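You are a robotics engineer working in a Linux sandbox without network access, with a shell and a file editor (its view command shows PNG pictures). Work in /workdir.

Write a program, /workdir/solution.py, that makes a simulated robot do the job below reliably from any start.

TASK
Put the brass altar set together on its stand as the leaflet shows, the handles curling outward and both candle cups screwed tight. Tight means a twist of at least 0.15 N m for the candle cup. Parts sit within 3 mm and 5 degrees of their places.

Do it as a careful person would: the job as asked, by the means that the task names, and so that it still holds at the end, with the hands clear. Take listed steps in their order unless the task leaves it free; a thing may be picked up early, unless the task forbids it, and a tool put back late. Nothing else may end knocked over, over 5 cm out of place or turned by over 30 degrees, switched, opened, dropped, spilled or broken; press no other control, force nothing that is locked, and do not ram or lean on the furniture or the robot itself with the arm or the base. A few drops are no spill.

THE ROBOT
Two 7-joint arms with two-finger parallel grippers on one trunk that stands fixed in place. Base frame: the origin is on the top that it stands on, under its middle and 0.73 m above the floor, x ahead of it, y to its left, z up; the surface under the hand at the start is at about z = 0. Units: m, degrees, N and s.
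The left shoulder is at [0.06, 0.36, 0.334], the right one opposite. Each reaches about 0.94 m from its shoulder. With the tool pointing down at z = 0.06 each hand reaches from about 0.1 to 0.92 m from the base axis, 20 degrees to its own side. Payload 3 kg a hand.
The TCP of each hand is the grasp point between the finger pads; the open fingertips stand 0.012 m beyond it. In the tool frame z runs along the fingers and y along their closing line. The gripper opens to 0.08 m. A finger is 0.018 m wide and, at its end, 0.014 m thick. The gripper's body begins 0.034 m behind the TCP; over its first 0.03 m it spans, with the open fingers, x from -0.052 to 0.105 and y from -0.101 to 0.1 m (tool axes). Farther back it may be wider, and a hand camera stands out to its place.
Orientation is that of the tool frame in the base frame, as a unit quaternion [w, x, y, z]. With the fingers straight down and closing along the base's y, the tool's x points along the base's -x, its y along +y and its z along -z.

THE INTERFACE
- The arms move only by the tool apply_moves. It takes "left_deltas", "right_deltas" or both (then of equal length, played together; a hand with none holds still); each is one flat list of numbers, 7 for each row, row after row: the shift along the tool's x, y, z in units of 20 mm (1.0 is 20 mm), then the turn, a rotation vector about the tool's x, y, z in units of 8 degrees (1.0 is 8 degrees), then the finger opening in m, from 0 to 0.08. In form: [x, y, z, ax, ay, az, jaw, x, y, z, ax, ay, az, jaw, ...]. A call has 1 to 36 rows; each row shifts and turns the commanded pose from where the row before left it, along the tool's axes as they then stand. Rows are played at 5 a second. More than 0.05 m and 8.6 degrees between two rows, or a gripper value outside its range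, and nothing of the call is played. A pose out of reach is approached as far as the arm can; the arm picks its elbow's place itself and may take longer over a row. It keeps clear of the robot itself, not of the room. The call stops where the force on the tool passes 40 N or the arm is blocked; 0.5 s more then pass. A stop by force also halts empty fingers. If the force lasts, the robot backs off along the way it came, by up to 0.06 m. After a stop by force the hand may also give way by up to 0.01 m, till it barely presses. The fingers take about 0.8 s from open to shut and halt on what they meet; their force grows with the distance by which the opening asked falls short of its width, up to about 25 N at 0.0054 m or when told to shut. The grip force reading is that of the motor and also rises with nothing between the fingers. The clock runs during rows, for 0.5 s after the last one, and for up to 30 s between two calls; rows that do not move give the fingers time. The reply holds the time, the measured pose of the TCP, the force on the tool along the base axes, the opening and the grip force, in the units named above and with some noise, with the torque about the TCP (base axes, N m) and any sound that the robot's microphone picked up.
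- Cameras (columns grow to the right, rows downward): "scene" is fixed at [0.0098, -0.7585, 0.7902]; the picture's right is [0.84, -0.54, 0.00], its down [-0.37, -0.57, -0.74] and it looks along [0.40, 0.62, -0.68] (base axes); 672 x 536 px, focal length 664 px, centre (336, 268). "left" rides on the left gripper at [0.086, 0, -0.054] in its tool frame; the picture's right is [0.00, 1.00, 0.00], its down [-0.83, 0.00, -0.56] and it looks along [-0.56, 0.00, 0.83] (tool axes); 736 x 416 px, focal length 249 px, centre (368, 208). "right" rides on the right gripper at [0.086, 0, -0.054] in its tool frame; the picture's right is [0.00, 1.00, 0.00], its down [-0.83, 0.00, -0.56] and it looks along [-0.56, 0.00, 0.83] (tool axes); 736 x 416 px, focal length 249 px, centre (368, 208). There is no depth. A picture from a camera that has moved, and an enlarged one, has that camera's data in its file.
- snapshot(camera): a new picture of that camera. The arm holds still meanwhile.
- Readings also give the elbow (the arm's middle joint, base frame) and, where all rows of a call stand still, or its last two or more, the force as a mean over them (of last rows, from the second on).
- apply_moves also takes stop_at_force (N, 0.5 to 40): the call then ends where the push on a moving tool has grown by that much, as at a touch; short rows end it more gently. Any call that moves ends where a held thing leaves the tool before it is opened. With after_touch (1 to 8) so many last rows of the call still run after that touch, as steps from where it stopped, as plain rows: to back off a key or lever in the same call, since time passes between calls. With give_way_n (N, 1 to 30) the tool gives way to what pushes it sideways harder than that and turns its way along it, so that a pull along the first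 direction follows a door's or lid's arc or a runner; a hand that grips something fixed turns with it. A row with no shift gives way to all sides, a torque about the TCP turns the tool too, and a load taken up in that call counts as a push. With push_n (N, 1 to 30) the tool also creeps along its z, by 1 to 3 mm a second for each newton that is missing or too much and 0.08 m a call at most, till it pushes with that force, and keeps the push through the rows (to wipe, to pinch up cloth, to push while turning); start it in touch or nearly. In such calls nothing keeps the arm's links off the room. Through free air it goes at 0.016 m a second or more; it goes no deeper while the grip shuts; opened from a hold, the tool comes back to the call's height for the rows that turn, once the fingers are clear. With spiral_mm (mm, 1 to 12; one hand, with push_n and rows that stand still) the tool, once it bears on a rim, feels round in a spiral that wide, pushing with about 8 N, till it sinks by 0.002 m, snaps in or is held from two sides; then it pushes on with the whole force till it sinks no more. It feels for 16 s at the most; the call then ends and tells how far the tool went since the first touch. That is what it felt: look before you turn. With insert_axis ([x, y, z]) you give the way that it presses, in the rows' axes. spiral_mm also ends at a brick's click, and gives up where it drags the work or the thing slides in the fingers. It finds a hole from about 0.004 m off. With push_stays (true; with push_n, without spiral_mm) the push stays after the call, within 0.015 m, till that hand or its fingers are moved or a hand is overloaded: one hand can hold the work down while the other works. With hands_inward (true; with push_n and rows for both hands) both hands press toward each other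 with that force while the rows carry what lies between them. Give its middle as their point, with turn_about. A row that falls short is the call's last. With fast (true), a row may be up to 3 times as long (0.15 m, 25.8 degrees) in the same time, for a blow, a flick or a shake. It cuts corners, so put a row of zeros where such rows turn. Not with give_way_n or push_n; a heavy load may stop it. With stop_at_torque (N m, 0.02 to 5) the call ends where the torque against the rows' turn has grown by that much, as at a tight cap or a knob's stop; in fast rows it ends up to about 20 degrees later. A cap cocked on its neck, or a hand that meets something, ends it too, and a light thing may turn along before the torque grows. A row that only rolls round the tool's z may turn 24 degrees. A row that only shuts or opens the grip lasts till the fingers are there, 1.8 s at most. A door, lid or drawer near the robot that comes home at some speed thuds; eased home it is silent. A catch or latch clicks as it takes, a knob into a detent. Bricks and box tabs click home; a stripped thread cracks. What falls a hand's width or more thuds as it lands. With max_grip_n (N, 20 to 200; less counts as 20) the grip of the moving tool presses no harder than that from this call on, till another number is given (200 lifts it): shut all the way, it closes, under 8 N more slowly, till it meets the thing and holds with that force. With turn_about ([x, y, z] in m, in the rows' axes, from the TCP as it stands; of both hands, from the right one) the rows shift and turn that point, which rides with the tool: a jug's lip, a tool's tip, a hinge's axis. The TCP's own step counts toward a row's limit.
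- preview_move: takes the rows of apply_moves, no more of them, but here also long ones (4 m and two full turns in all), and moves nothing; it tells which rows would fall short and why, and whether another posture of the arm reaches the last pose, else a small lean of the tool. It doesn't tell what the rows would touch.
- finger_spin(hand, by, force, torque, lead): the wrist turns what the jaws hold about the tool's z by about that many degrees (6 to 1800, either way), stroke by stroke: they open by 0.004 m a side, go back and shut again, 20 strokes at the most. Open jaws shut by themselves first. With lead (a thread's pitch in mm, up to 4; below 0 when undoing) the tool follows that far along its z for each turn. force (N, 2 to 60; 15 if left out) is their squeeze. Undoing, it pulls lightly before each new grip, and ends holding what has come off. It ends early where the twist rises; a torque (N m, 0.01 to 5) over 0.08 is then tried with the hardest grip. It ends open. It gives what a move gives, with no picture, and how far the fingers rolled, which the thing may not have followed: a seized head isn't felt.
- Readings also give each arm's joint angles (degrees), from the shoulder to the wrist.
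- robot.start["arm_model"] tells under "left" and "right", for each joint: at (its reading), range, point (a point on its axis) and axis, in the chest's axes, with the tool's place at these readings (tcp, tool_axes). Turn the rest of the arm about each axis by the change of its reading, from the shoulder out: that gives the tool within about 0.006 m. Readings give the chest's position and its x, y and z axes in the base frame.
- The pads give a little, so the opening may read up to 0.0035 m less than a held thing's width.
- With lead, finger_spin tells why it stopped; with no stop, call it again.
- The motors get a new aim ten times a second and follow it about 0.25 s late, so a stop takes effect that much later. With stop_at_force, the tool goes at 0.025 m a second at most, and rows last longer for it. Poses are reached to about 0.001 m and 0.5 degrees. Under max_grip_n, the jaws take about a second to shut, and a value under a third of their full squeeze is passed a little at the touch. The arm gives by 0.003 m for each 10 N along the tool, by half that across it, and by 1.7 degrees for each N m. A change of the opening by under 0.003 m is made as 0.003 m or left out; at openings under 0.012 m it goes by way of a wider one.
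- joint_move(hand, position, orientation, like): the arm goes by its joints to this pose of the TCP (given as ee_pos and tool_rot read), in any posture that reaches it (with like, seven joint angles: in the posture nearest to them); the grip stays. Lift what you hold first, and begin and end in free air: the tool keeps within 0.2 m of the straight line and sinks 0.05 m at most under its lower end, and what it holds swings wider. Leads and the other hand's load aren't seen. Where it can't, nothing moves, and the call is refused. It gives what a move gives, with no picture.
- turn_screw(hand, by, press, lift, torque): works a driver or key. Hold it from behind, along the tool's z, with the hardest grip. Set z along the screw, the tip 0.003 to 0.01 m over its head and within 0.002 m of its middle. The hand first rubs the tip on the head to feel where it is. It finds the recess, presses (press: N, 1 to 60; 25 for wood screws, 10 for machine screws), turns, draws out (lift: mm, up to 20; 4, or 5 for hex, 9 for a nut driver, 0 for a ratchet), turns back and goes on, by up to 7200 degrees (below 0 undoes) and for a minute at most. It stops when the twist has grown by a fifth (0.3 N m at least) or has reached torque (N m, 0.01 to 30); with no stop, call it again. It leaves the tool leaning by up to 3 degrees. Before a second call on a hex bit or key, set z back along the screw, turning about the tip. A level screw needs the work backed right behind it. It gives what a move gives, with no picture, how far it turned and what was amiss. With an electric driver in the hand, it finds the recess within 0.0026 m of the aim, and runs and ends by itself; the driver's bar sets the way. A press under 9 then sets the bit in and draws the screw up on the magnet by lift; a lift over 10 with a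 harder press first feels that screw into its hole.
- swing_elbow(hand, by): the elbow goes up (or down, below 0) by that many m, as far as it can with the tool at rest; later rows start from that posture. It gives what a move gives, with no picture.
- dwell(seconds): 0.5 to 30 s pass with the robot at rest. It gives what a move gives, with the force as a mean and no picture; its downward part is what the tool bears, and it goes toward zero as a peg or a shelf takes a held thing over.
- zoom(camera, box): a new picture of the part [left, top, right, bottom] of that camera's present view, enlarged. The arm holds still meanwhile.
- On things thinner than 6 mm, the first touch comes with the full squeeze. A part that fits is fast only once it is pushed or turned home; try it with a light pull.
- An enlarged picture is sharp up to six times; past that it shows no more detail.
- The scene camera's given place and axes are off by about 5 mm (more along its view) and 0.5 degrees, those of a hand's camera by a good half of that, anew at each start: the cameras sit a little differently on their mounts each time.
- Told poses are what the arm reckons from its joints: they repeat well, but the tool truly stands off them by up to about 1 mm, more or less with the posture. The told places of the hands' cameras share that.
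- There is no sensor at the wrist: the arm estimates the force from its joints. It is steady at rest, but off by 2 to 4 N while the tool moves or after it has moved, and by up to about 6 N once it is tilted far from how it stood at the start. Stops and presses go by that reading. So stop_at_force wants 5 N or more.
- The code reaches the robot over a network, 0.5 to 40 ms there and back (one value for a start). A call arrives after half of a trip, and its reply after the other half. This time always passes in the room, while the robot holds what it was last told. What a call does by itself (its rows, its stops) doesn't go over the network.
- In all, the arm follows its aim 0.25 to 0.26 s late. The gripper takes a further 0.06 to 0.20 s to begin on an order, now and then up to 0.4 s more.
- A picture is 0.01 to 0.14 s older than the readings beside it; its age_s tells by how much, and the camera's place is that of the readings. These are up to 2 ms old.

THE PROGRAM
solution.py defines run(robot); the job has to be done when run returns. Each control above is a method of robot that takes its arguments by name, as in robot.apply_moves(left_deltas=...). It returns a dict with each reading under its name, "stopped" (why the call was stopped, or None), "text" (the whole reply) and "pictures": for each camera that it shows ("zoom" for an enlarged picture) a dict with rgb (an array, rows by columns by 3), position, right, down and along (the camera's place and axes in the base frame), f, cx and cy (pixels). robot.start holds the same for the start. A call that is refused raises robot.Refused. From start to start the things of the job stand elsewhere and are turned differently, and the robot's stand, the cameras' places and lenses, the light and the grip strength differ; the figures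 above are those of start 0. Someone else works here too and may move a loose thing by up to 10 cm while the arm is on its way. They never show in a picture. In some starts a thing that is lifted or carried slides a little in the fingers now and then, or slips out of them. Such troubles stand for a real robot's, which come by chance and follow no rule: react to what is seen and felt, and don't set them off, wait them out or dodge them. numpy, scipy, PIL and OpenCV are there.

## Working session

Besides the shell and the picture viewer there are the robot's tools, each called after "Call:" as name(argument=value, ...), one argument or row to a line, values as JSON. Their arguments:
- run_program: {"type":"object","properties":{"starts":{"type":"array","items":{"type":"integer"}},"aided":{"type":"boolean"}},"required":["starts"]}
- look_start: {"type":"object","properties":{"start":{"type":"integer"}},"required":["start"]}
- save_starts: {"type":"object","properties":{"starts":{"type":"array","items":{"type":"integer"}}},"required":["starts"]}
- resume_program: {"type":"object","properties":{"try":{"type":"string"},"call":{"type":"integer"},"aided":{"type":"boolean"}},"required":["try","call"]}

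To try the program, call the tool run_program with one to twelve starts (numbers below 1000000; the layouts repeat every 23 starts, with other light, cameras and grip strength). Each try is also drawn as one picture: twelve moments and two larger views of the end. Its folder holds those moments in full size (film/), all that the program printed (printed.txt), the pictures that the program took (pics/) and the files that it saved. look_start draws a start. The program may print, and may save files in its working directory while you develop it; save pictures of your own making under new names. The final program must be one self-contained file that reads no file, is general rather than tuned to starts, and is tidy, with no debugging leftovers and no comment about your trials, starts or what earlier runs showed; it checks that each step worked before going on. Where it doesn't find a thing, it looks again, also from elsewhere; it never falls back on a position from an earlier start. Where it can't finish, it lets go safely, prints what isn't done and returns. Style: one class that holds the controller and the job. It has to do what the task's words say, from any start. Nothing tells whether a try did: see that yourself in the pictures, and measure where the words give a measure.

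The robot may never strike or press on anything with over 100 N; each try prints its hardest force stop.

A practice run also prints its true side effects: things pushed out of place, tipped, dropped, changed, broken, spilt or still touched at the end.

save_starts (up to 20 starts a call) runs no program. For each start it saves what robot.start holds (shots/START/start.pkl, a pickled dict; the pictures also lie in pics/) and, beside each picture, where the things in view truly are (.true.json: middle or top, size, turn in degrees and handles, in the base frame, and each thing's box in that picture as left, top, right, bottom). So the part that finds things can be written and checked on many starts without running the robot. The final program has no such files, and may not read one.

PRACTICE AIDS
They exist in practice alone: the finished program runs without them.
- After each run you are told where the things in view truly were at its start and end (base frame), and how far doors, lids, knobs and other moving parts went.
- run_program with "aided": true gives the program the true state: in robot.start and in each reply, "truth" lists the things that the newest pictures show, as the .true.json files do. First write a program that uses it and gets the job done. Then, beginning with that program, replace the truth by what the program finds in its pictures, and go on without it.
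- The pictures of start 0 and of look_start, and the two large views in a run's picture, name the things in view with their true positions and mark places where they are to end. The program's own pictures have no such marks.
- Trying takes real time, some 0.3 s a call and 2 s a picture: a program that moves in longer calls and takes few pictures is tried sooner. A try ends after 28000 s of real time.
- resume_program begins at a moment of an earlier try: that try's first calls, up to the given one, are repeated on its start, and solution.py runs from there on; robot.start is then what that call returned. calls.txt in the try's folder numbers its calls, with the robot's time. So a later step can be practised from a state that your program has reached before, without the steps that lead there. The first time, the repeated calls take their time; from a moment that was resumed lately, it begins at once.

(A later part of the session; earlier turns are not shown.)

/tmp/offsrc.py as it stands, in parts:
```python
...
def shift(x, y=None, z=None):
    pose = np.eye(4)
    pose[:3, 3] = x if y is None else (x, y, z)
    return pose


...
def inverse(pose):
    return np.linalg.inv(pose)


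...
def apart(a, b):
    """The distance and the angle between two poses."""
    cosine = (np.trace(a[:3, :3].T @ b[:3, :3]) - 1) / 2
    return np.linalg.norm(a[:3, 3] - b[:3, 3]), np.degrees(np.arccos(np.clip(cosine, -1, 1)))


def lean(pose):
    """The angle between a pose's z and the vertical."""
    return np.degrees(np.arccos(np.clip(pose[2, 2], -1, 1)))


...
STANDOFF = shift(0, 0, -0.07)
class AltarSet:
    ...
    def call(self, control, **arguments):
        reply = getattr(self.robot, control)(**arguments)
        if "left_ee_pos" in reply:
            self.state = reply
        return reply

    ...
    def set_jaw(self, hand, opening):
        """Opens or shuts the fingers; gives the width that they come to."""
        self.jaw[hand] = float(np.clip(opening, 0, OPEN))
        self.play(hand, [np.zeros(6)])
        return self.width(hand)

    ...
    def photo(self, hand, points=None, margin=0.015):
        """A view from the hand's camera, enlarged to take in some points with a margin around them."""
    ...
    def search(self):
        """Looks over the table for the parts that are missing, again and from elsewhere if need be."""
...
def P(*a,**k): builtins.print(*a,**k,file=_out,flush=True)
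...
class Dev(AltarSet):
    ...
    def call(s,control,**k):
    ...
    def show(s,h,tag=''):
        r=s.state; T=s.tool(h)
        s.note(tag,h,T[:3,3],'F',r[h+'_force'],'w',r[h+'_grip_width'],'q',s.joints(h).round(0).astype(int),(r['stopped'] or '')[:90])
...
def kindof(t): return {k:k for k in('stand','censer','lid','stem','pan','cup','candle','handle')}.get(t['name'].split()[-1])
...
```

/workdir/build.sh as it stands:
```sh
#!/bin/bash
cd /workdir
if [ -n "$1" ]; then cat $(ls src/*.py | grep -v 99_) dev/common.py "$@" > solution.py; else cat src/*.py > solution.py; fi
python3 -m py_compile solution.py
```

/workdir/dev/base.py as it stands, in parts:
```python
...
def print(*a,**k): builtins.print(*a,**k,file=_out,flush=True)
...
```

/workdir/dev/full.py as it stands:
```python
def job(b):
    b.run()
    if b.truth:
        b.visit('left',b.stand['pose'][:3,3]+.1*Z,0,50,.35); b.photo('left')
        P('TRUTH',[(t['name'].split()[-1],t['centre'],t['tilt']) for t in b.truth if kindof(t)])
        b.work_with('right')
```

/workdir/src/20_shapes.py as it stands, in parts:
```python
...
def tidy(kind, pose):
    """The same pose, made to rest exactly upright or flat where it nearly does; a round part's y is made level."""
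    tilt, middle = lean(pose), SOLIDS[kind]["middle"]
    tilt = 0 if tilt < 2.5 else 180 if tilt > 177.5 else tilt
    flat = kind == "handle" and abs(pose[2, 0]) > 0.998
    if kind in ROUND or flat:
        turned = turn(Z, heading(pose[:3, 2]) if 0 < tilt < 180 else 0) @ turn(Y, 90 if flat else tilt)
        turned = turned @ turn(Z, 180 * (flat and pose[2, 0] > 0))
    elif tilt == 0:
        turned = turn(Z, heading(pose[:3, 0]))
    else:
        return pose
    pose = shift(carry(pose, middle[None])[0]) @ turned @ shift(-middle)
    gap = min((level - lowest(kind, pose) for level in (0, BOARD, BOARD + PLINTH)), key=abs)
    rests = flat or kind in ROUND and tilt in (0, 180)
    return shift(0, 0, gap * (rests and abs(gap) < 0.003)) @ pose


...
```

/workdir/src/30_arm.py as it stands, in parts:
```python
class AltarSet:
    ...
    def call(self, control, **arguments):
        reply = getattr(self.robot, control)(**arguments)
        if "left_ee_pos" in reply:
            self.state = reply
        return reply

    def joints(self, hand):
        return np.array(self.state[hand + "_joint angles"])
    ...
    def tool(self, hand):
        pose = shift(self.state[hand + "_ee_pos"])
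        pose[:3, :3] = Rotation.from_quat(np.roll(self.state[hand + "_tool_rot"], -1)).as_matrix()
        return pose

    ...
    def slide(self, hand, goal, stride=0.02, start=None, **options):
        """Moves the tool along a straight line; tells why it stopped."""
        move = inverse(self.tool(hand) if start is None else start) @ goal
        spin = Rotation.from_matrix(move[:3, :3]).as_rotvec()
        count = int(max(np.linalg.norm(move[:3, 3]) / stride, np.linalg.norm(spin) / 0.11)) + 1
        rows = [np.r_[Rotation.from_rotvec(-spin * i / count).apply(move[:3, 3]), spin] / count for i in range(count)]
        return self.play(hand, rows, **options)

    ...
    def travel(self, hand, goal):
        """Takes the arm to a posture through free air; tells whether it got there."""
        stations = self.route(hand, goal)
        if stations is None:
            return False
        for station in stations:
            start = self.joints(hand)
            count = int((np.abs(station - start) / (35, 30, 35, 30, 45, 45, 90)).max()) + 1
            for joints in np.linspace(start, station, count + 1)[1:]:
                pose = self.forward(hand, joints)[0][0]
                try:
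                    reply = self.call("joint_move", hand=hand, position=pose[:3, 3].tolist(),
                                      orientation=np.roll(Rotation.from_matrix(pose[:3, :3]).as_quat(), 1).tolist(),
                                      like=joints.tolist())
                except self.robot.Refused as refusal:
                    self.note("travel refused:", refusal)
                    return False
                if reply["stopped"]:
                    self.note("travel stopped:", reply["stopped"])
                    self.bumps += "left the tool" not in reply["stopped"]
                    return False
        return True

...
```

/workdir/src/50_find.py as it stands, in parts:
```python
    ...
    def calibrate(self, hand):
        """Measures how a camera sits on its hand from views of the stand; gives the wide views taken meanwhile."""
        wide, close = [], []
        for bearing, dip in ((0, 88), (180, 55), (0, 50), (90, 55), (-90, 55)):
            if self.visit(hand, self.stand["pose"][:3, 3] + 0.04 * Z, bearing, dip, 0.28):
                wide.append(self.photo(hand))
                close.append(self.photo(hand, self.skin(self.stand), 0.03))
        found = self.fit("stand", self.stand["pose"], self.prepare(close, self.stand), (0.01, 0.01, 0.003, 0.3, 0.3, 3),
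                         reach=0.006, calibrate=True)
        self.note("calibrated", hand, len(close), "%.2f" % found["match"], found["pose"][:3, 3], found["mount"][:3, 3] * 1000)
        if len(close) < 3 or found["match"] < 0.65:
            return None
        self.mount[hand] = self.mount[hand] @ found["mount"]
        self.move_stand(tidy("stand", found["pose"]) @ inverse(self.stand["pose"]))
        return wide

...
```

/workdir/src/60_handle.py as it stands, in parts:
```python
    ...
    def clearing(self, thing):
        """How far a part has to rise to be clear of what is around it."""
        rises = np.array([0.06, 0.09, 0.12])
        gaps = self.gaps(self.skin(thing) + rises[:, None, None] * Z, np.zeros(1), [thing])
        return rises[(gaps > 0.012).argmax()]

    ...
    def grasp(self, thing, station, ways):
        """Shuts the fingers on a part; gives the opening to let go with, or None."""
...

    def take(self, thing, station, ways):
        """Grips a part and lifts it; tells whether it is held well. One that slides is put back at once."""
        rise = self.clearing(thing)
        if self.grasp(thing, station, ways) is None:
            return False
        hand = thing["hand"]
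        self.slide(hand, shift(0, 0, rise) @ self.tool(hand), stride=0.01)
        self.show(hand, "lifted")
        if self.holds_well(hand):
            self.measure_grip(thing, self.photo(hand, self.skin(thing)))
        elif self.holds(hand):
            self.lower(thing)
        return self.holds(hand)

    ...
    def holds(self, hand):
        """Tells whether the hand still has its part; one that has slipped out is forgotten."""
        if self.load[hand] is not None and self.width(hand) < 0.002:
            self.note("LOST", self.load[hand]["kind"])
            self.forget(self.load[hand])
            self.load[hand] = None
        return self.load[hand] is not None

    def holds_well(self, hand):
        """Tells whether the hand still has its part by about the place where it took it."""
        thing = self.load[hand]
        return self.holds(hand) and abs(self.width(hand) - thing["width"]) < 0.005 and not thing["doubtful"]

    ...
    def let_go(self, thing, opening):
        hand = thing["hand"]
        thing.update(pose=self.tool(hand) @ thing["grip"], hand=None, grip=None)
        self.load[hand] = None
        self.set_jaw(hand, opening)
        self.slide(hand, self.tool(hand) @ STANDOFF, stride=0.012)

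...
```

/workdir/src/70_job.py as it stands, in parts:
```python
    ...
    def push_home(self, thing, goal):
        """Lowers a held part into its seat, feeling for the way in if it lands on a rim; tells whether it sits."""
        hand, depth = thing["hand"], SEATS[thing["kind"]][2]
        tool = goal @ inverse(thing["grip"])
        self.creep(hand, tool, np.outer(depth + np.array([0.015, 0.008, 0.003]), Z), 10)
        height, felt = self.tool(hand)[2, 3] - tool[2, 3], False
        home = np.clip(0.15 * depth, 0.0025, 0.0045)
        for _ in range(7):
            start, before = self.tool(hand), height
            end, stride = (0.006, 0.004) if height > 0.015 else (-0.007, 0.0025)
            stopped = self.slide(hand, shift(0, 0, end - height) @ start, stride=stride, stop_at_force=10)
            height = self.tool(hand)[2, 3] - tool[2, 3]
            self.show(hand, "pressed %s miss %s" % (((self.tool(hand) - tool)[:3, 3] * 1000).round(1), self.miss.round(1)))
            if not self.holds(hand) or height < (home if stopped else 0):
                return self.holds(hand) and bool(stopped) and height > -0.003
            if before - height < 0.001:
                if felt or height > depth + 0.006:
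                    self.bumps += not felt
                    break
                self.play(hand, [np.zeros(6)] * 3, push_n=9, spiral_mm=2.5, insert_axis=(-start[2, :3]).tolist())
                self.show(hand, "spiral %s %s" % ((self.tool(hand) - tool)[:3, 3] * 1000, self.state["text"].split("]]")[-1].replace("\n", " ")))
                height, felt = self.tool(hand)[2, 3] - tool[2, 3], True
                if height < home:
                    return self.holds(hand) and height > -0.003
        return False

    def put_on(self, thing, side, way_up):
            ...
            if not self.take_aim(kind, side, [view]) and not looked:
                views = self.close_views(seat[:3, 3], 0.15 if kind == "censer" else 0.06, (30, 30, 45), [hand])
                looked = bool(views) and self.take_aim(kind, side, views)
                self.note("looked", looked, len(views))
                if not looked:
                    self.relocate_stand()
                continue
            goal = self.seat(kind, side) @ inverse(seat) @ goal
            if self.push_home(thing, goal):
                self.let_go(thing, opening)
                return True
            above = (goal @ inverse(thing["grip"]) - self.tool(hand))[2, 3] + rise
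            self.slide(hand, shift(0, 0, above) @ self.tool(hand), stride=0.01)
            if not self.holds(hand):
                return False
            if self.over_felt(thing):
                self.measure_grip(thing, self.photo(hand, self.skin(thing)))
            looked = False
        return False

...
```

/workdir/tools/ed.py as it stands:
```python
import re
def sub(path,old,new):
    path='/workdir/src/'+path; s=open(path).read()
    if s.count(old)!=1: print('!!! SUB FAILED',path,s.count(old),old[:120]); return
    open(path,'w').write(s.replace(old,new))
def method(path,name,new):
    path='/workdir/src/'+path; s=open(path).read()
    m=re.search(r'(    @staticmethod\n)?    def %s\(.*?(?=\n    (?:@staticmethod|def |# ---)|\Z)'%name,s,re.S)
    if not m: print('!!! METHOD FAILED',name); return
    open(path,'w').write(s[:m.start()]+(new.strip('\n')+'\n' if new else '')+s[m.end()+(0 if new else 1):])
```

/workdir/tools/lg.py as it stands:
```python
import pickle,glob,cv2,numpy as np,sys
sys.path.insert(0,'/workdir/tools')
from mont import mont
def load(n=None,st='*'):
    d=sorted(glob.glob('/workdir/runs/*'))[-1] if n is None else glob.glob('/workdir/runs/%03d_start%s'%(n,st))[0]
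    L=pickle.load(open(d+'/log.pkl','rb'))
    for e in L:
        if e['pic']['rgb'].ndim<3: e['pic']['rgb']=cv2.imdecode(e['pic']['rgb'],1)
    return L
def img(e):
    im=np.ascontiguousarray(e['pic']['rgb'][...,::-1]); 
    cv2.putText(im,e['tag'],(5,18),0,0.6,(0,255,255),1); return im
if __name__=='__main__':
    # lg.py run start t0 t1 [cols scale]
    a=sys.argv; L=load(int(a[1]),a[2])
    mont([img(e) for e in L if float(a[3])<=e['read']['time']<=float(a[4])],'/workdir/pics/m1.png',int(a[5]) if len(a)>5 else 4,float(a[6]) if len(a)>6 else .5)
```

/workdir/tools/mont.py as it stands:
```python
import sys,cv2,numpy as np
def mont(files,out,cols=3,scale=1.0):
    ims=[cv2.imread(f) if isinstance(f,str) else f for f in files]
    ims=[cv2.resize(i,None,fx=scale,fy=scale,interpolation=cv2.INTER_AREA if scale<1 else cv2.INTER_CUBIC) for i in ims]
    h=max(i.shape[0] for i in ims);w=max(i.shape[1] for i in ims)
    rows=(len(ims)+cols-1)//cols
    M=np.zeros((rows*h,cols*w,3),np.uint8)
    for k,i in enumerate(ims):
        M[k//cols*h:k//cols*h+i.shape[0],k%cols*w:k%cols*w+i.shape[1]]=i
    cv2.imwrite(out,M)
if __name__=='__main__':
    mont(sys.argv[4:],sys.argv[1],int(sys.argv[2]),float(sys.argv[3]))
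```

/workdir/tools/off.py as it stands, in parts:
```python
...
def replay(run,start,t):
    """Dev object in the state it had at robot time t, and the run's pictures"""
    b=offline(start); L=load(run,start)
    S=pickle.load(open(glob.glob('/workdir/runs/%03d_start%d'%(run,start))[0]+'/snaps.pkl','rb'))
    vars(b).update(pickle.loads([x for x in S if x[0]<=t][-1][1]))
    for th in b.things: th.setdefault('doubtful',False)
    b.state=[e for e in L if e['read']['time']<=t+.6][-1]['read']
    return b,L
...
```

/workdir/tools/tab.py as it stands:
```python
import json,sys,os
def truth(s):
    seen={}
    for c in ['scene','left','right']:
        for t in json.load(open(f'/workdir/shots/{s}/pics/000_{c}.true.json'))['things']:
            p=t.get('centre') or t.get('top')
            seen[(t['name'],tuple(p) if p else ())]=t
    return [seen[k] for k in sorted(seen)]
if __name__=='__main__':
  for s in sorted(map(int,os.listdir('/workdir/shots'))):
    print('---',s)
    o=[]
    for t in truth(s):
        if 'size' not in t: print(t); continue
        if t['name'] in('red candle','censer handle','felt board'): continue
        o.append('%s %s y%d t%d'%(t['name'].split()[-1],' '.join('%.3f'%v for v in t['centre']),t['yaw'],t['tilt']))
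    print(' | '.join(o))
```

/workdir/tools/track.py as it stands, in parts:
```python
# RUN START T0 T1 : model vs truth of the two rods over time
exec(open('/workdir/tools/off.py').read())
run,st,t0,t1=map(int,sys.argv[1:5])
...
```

```bash
cd /workdir && grep -h " lifted " runs/03[4-9]_*/out.txt runs/041_*/out.txt | python3 -c "
import sys,re,numpy as np
R=[(eval(re.search(r'F (\[.*?\])',l).group(1)),float(re.search(r' w ([\d.]+)',l).group(1))) for l in sys.stdin]
F=np.array([r[0] for r in R]); w=np.array([r[1] for r in R])
print(len(F)); 
for lo,hi in((0,.012),(.012,.02),(.02,.04),(.04,.051),(.051,.09)):
    m=(w>=lo)&(w<hi); print(lo,m.sum(),F[m].min(0),F[m].max(0))
"; cat runs/0[23]*/out.txt runs/041*/out.txt | grep -o "stopped[ :].\{0,90\}" | sed 's/[0-9]\+/N/g' | cut -c1-100 | sort | uniq -c | sort -rn | head -12
cat > /tmp/t11.py <<'E'
exec(open('/workdir/tools/off.py').read())
for d in sorted(glob.glob('/workdir/runs/03[468]_*')+glob.glob('/workdir/runs/041_*')):
    S=pickle.load(open(d+'/snaps.pkl','rb')); T=[(t,pickle.loads(x)['stand']) for t,x in S[::4]]; T=[(t,s['pose']) for t,s in T if s]
    z=np.array([p[2,3] for t,p in T if t>110])*1000
    print(d[-12:].replace('start',''),'%.1f %.1f..%.1f'%(lean(T[0][1]),z.min(),z.max()),end=' | ')
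E
python3 /tmp/t11.py
```

```text
376
0 66 [-1.5 -2.5 -4. ] [3.  2.1 1.8]
0.012 105 [-3.1 -2.8 -4.1] [4.  4.2 3. ]
0.02 105 [-4.3 -2.4 -4.1] [3.8 4.4 3.8]
    484 stopped in row N (right hand): the force on the tool changed by as much as was asked; the 
    453 stopped in row N (left hand): the force on the tool changed by as much as was asked; the c
     20 stopped: the twist at the wrist rose to the torque asked for right [N.N N.N N.N] F [N.N, N.N
     20 stopped: the twist at the wrist rose to the torque asked for right [N.N N.N N.N] F [-N.N, N.
     20 stopped in row N (right hand): it sank and bears again, or is held from two sides; the commanded p
     20 stopped in row N (right hand): it sank and bears again, or is held from two sides; the com
     17 stopped in row N (left hand): the force on the tool changed by as much as was asked; the 
     16 stopped: the twist at the wrist rose to the torque asked for right [N.N N.N N.N] F [N.N, -N.
     14 stopped in row N (left hand): it sank and bears again, or is held from two sides; the commanded po
     14 stopped in row N (left hand): it sank and bears again, or is held from two sides; the comm
     12 stopped: the twist at the wrist rose to the torque asked for left [ N.N -N.N  N.N] F [-N.N, 
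     11 stopped in row N (right hand): the force on the tool changed by as much as was asked; the
/034_46 0.0 11.0..12.7 | /034_47 0.0 11.4..12.0 | /034_49 0.0 11.7..12.5 | /034_51 0.0 11.2..11.7 | /034_52 0.0 11.7..12.3 | /034_53 0.0 11.8..12.1 | /034_54 0.0 10.9..12.2 | /034_56 0.0 11.5..12.3 | /034_58 0.0 11.2..12.3 | /034_65 0.0 11.1..11.5 | /034_67 0.0 11.3..12.7 | /034_68 0.0 11.7..12.1 | /036_71 0.0 11.1..12.1 | /036_73 0.0 11.8..12.1 | /036_76 0.0 10.7..11.7 | /036_78 0.0 11.5..12.4 | /036_80 0.0 11.6..12.3 | /036_82 0.0 11.4..12.2 | /036_83 0.0 11.8..12.3 | /036_84 0.0 11.1..11.6 | /036_85 0.0 11.7..12.3 | /036_86 0.0 10.5..11.9 | /036_87 0.0 11.1..11.7 | /036_89 0.0 11.6..12.1 | 038_105 0.0 11.4..11.8 | 041_103 0.0 11.8..12.4 | 041_104 0.0 11.3..12.5 | 041_106 0.0 11.3..11.9 | 041_107 0.0 11.0..11.5 | 041_113 2.7 11.6..14.9 | Traceback (most recent call last):
  File "<string>", line 7, in <module>
    m=(w>=lo)&(w<hi); print(lo,m.sum(),F[m].min(0),F[m].max(0))
                                       ~~~~~~~~^^^
    return umr_minimum(a, axis, None, out, keepdims, initial, where)
ValueError: zero-size array to reduction operation minimum which has no identity
```

```bash
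cd /workdir && grep -h " lifted " runs/03[4-9]_*/out.txt runs/041_*/out.txt | python3 -c "
import sys,re,numpy as np
R=[(eval(re.search(r'F (\[.*?\])',l).group(1)),float(re.search(r' w ([\d.]+)',l).group(1))) for l in sys.stdin]
F=np.array([r[0] for r in R]); w=np.array([r[1] for r in R])
m=w>.04; print(m.sum(),F[m].min(0),F[m].max(0))
"; cat runs/0*/out.txt runs/0*/printed.txt | grep -o "stopped[ :].\{0,130\}" | sed 's/[0-9]\+/N/g' | grep -v "as much as was asked\|twist at\|sank and" | cut -c1-130 | sort | uniq -c | sort -rn | head -12
```

```text
100 [-3.9 -2.3 -7.6] [2.9 3.9 0.5]
      9 stopped in row N (left hand): the held thing left the tool; the commanded pose is now the 
      8 stopped: stopped (left hand): the held thing left the tool; the commanded pose is now the measured one
      8 stopped in row N (right hand): the held thing left the tool; the commanded pose is now the
      4 stopped: stopped (right hand): the force on the tool passed its limit at N N (the readings are from after the stop); the commanded
      1 stopped: stopped (right hand): the held thing left the tool; the commanded pose is now the measured one
      1 stopped stopped in row N (left hand): the arm was blocked (hand on something outside); the commanded pose is now the measured one
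      1 stopped in row N (right hand): the force on the tool passed its limit at N N (the readings are from after the stop); the commanded
      1 stopped in row N (left hand): the force on the tool passed its limit at N N (the reading
      1 stopped in row N (left hand): the arm was blocked (hand on something outside); the commanded pose is now the measured one
      1 stopped = self.call("apply_moves", **{hand + "_deltas": flat}, **options)["stopped"]
```

```bash
cd /workdir && cat > /tmp/ed1.py <<'E'
exec(open('/workdir/tools/ed.py').read())
sub('20_shapes.py','tilt = 0 if tilt < 2.5 else 180','tilt = 0 if tilt < 2.5 or kind == "stand" else 180')
sub('50_find.py','if len(close) < 3 or found["match"] < 0.65:','if len(close) < 3 or found["match"] < 0.65 or apart(found["mount"], np.eye(4))[1] > 1:')
sub('30_arm.py','''            self.state = reply
        return reply
''','''            self.state = reply
        self.bumps += any(words in (reply.get("stopped") or "") for words in ("passed its limit", "was blocked"))
        return reply
''')
sub('30_arm.py','''                    self.bumps += "left the tool" not in reply["stopped"]
''','')
sub('60_handle.py','''    def take(self, thing, station, ways):
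        """Grips a part and lifts it; tells whether it is held well. One that slides is put back at once."""
        rise = self.clearing(thing)
        if self.grasp(thing, station, ways) is None:
            return False
        hand = thing["hand"]
        self.slide(hand, shift(0, 0, rise) @ self.tool(hand), stride=0.01)
        self.show(hand, "lifted")
        if self.holds_well(hand):
''','''    def lift(self, hand, rise):
        """Raises the hand, gently at first; tells whether it did, or stopped because its part is caught."""
        start = self.tool(hand)
        if "force" in (self.slide(hand, shift(0, 0, 0.012) @ start, stride=0.003, stop_at_force=12) or ""):
            self.show(hand, "CAUGHT")
            return False
        self.slide(hand, shift(0, 0, rise) @ start, stride=0.01)
        self.show(hand, "lifted")
        return True

    def take(self, thing, station, ways):
        """Grips a part and lifts it; tells whether it is held well. One that slides is put back at once."""
        rise = self.clearing(thing)
        opening = self.grasp(thing, station, ways)
        if opening is None:
            return False
        hand = thing["hand"]
        if not self.lift(hand, rise):
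            self.bumps += 1
            self.let_go(thing, opening)
        elif self.holds_well(hand):
''')
sub('70_job.py','''                    self.bumps += not felt
                    break
''','''                    self.bumps += not felt
                    return height < min(0.6 * depth, 0.006)
''')
sub('70_job.py','''            if self.push_home(thing, goal):
                self.let_go(thing, opening)
                return True
            above = (goal @ inverse(thing["grip"]) - self.tool(hand))[2, 3] + rise
            self.slide(hand, shift(0, 0, above) @ self.tool(hand), stride=0.01)
            if not self.holds(hand):
''','''            above = (goal @ inverse(thing["grip"]))[2, 3] + rise
            if self.push_home(thing, goal) or not self.lift(hand, above - self.tool(hand)[2, 3]) and self.holds(hand):
                self.let_go(thing, opening)
                return True
            if not self.holds(hand):
''')
E
python3 /tmp/ed1.py && sed -n '/def push_home/,/def check_seat/p' src/70_job.py
```

```text
    def push_home(self, thing, goal):
        """Lowers a held part into its seat, feeling for the way in if it lands on a rim; tells whether it sits."""
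        hand, depth = thing["hand"], SEATS[thing["kind"]][2]
        tool = goal @ inverse(thing["grip"])
        self.creep(hand, tool, np.outer(depth + np.array([0.015, 0.008, 0.003]), Z), 10)
        height, felt = self.tool(hand)[2, 3] - tool[2, 3], False
        home = np.clip(0.15 * depth, 0.0025, 0.0045)
        for _ in range(7):
            start, before = self.tool(hand), height
            end, stride = (0.006, 0.004) if height > 0.015 else (-0.007, 0.0025)
            stopped = self.slide(hand, shift(0, 0, end - height) @ start, stride=stride, stop_at_force=10)
            height = self.tool(hand)[2, 3] - tool[2, 3]
            self.show(hand, "pressed %s miss %s" % (((self.tool(hand) - tool)[:3, 3] * 1000).round(1), self.miss.round(1)))
            if not self.holds(hand) or height < (home if stopped else 0):
                return self.holds(hand) and bool(stopped) and height > -0.003
            if before - height < 0.001:
                if felt or height > depth + 0.006:
                    self.bumps += not felt
                    return height < min(0.6 * depth, 0.006)
                self.play(hand, [np.zeros(6)] * 3, push_n=9, spiral_mm=2.5, insert_axis=(-start[2, :3]).tolist())
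                self.show(hand, "spiral %s %s" % ((self.tool(hand) - tool)[:3, 3] * 1000, self.state["text"].split("]]")[-1].replace("\n", " ")))
                height, felt = self.tool(hand)[2, 3] - tool[2, 3], True
                if height < home:
                    return self.holds(hand) and height > -0.003
        return False

    def put_on(self, thing, side, way_up):
        """Sets a held part on its seat and lets go; tells whether it did."""
        hand, kind = thing["hand"], thing["kind"]
        rise, looked = SEATS[kind][2] + 0.025, False
        for _ in range(5):
            seat = self.seat(kind, side)
            goal, opening = self.carry_to(thing, seat @ way_up, rise, kind in ROUND)
            if goal is None:
                return False
            points = self.skin(self.seated(SEATS[kind][3][0], side))
            points = points[np.linalg.norm((points - seat[:3, 3])[:, :2], axis=1) < (0.1 if side else 0.2)]
            view = self.photo(hand, np.r_[self.skin(thing), points])
            if not self.measure_grip(thing, view):
                continue
            if not self.take_aim(kind, side, [view]) and not looked:
                views = self.close_views(seat[:3, 3], 0.15 if kind == "censer" else 0.06, (30, 30, 45), [hand])
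                looked = bool(views) and self.take_aim(kind, side, views)
                self.note("looked", looked, len(views))
                if not looked:
                    self.relocate_stand()
                continue
            goal = self.seat(kind, side) @ inverse(seat) @ goal
            above = (goal @ inverse(thing["grip"]))[2, 3] + rise
            if self.push_home(thing, goal) or not self.lift(hand, above - self.tool(hand)[2, 3]) and self.holds(hand):
                self.let_go(thing, opening)
                return True
            if not self.holds(hand):
                return False
            if self.over_felt(thing):
                self.measure_grip(thing, self.photo(hand, self.skin(thing)))
            looked = False
        return False

    def check_seat(self, thing, side, felt=True):
```

```bash
cd /workdir && python3 - <<'E'
exec(open('/workdir/tools/ed.py').read())
sub('60_handle.py','self.slide(hand, shift(0, 0, rise) @ start, stride=0.01)','self.slide(hand, shift(0, 0, max(rise, 0.012)) @ start, stride=0.01)')
E
cat > dev/e44.py <<'E'
def job(b):
    h='right'; b.jaw[h]=0.0
    def tr(): b.photo(h); P([(t['name'],t['centre'],t['tilt']) for t in b.truth if kindof(t) in('stand','cup')])
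    tr(); P('lift',b.lift(h,.03),b.bumps); tr()
    P('lift again',b.lift(h,.03),b.bumps); tr()
    b.set_jaw(h,.045); b.slide(h,b.tool(h)@STANDOFF,stride=.012); tr()
E
./build.sh dev/e44.py
```

```text
(no output)
```

Call:
resume_program(
  try="runs/040_start113",
  call=985,
  aided=true,
)

```text
start 113: the program ran to its end; ended at 1520 s after 11 calls; force stops 0; side effects: none; picture: runs/043_start113/film.png
truly, at the start (base frame, m): brass censer middle [0.628, 0.518, 0.042], turned 111.0 degrees; censer handle middle [0.45, 0.226, 0.049], turned 90.0 degrees; censer handle middle [0.45, 0.063, 0.049], turned -90.0 degrees; censer lid middle [0.326, -0.15, 0.04], turned 167.0 degrees; candlestick stem middle [0.294, 0.353, 0.045], turned -94.0 degrees; drip pan middle [0.25, 0.439, 0.021], turned -120.0 degrees; red candle middle [0.45, 0.305, 0.05], turned -90.0 degrees; candlestick stem middle [0.482, -0.215, 0.045], turned 81.0 degrees; drip pan middle [0.459, -0.293, 0.017], turned 71.0 degrees; red candle middle [0.45, -0.015, 0.05], turned -90.0 degrees; candle cup middle [0.456, 0.603, 0.018], turned 95.0 degrees; candle cup middle [0.39, -0.147, 0.026], turned 88.0 degrees; altar set leaflet middle [0.64, 0.145, 0.133], turned -90.0 degrees; felt board middle [0.375, 0.145, 0.014], turned -90.0 degrees; rosewood stand middle [0.335, 0.145, 0.085], turned -90.0 degrees
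truly, at the end (base frame, m): brass censer middle [0.332, 0.135, 0.081], turned -91.0 degrees; censer handle middle [0.334, 0.187, 0.13], turned 88.0 degrees; censer handle middle [0.331, 0.082, 0.13], turned -91.0 degrees; censer lid middle [0.332, 0.135, 0.152], turned -177.0 degrees; candlestick stem middle [0.334, 0.257, 0.097], turned -125.0 degrees; drip pan middle [0.334, 0.258, 0.139], turned -91.0 degrees; red candle middle [0.45, 0.305, 0.05], turned -90.0 degrees; candlestick stem middle [0.331, 0.013, 0.097], turned 95.0 degrees; drip pan middle [0.331, 0.013, 0.139], turned -79.0 degrees; red candle middle [0.45, -0.015, 0.05], turned -90.0 degrees; candle cup middle [0.334, 0.258, 0.164], turned -94.0 degrees; candle cup middle [0.33, 0.014, 0.168], turned 39.0 degrees; rosewood stand middle [0.332, 0.136, 0.085], turned -91.0 degrees; felt board middle [0.375, 0.145, 0.014], turned -90.0 degrees; altar set leaflet middle [0.64, 0.145, 0.133], turned -90.0 degrees; herb spinner crank middle [0.503, 0.885, 0.248], turned to -0.0 degrees (shut 0.0, open 360.0)
truly, parts that move: herb spinner crank turns from 0 (shut) to 360 (open) degrees: -0 at the start, -0 to -0 on the way, -0 at the end
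```

```bash
cd /workdir && cut -c1-230 runs/043_start113/out.txt; ./build.sh dev/full.py
```

```text
[('candle cup', [0.335, 0.258, 0.164], 0), ('candle cup', [0.332, 0.014, 0.168], 0), ('rosewood stand', [0.333, 0.136, 0.085], 0)]
[1515 5] CAUGHT right [0.332 0.015 0.182] F [-1.8, -2.2, -1.4] w 0.0262 q [  49   22    6  111   -4   88 -181] stopped in row 3 (right hand): the force on the tool changed by as much as was asked; the 
lift False 0
[('candle cup', [0.335, 0.258, 0.164], 0), ('candle cup', [0.331, 0.014, 0.168], 0), ('rosewood stand', [0.333, 0.136, 0.085], 0)]
[1516 10] CAUGHT right [0.331 0.015 0.182] F [-2.0, -2.6, -0.5] w 0.0262 q [  49   22    7  111   -4   88 -181] stopped in row 3 (right hand): the force on the tool changed by as much as was asked; the 
lift again False 0
[('candle cup', [0.334, 0.258, 0.164], 0), ('candle cup', [0.33, 0.014, 0.168], 0), ('rosewood stand', [0.332, 0.136, 0.085], 0)]
[('candle cup', [0.334, 0.258, 0.164], 0), ('candle cup', [0.33, 0.014, 0.168], 0), ('rosewood stand', [0.332, 0.136, 0.085], 0)]
```

```bash
cd /workdir
cat tools/sumup.sh
```

```text
#!/bin/bash
# RUN : short summary of each start
for d in /workdir/runs/$(printf %03d $1)_start*; do
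 echo "== $(basename $d): $(tail -1 $d/printed.txt | cut -c1-120) | lost $(grep -c LOST $d/out.txt) spiral $(grep -c spiral $d/out.txt) askew $(grep -c 'askew' $d/out.txt) gone $(grep -c '] gone' $d/out.txt) wrongw $(grep -c 'wrong width' $d/out.txt) stopped $(grep -c 'travel stopped' $d/out.txt) refused $(grep -c 'refused' $d/out.txt) lowered $(grep -c lowered $d/out.txt) seatNone $(grep -c 'seat [a-z]* None' $d/out.txt) notthere $(grep -c 'not there' $d/out.txt)"
done
```

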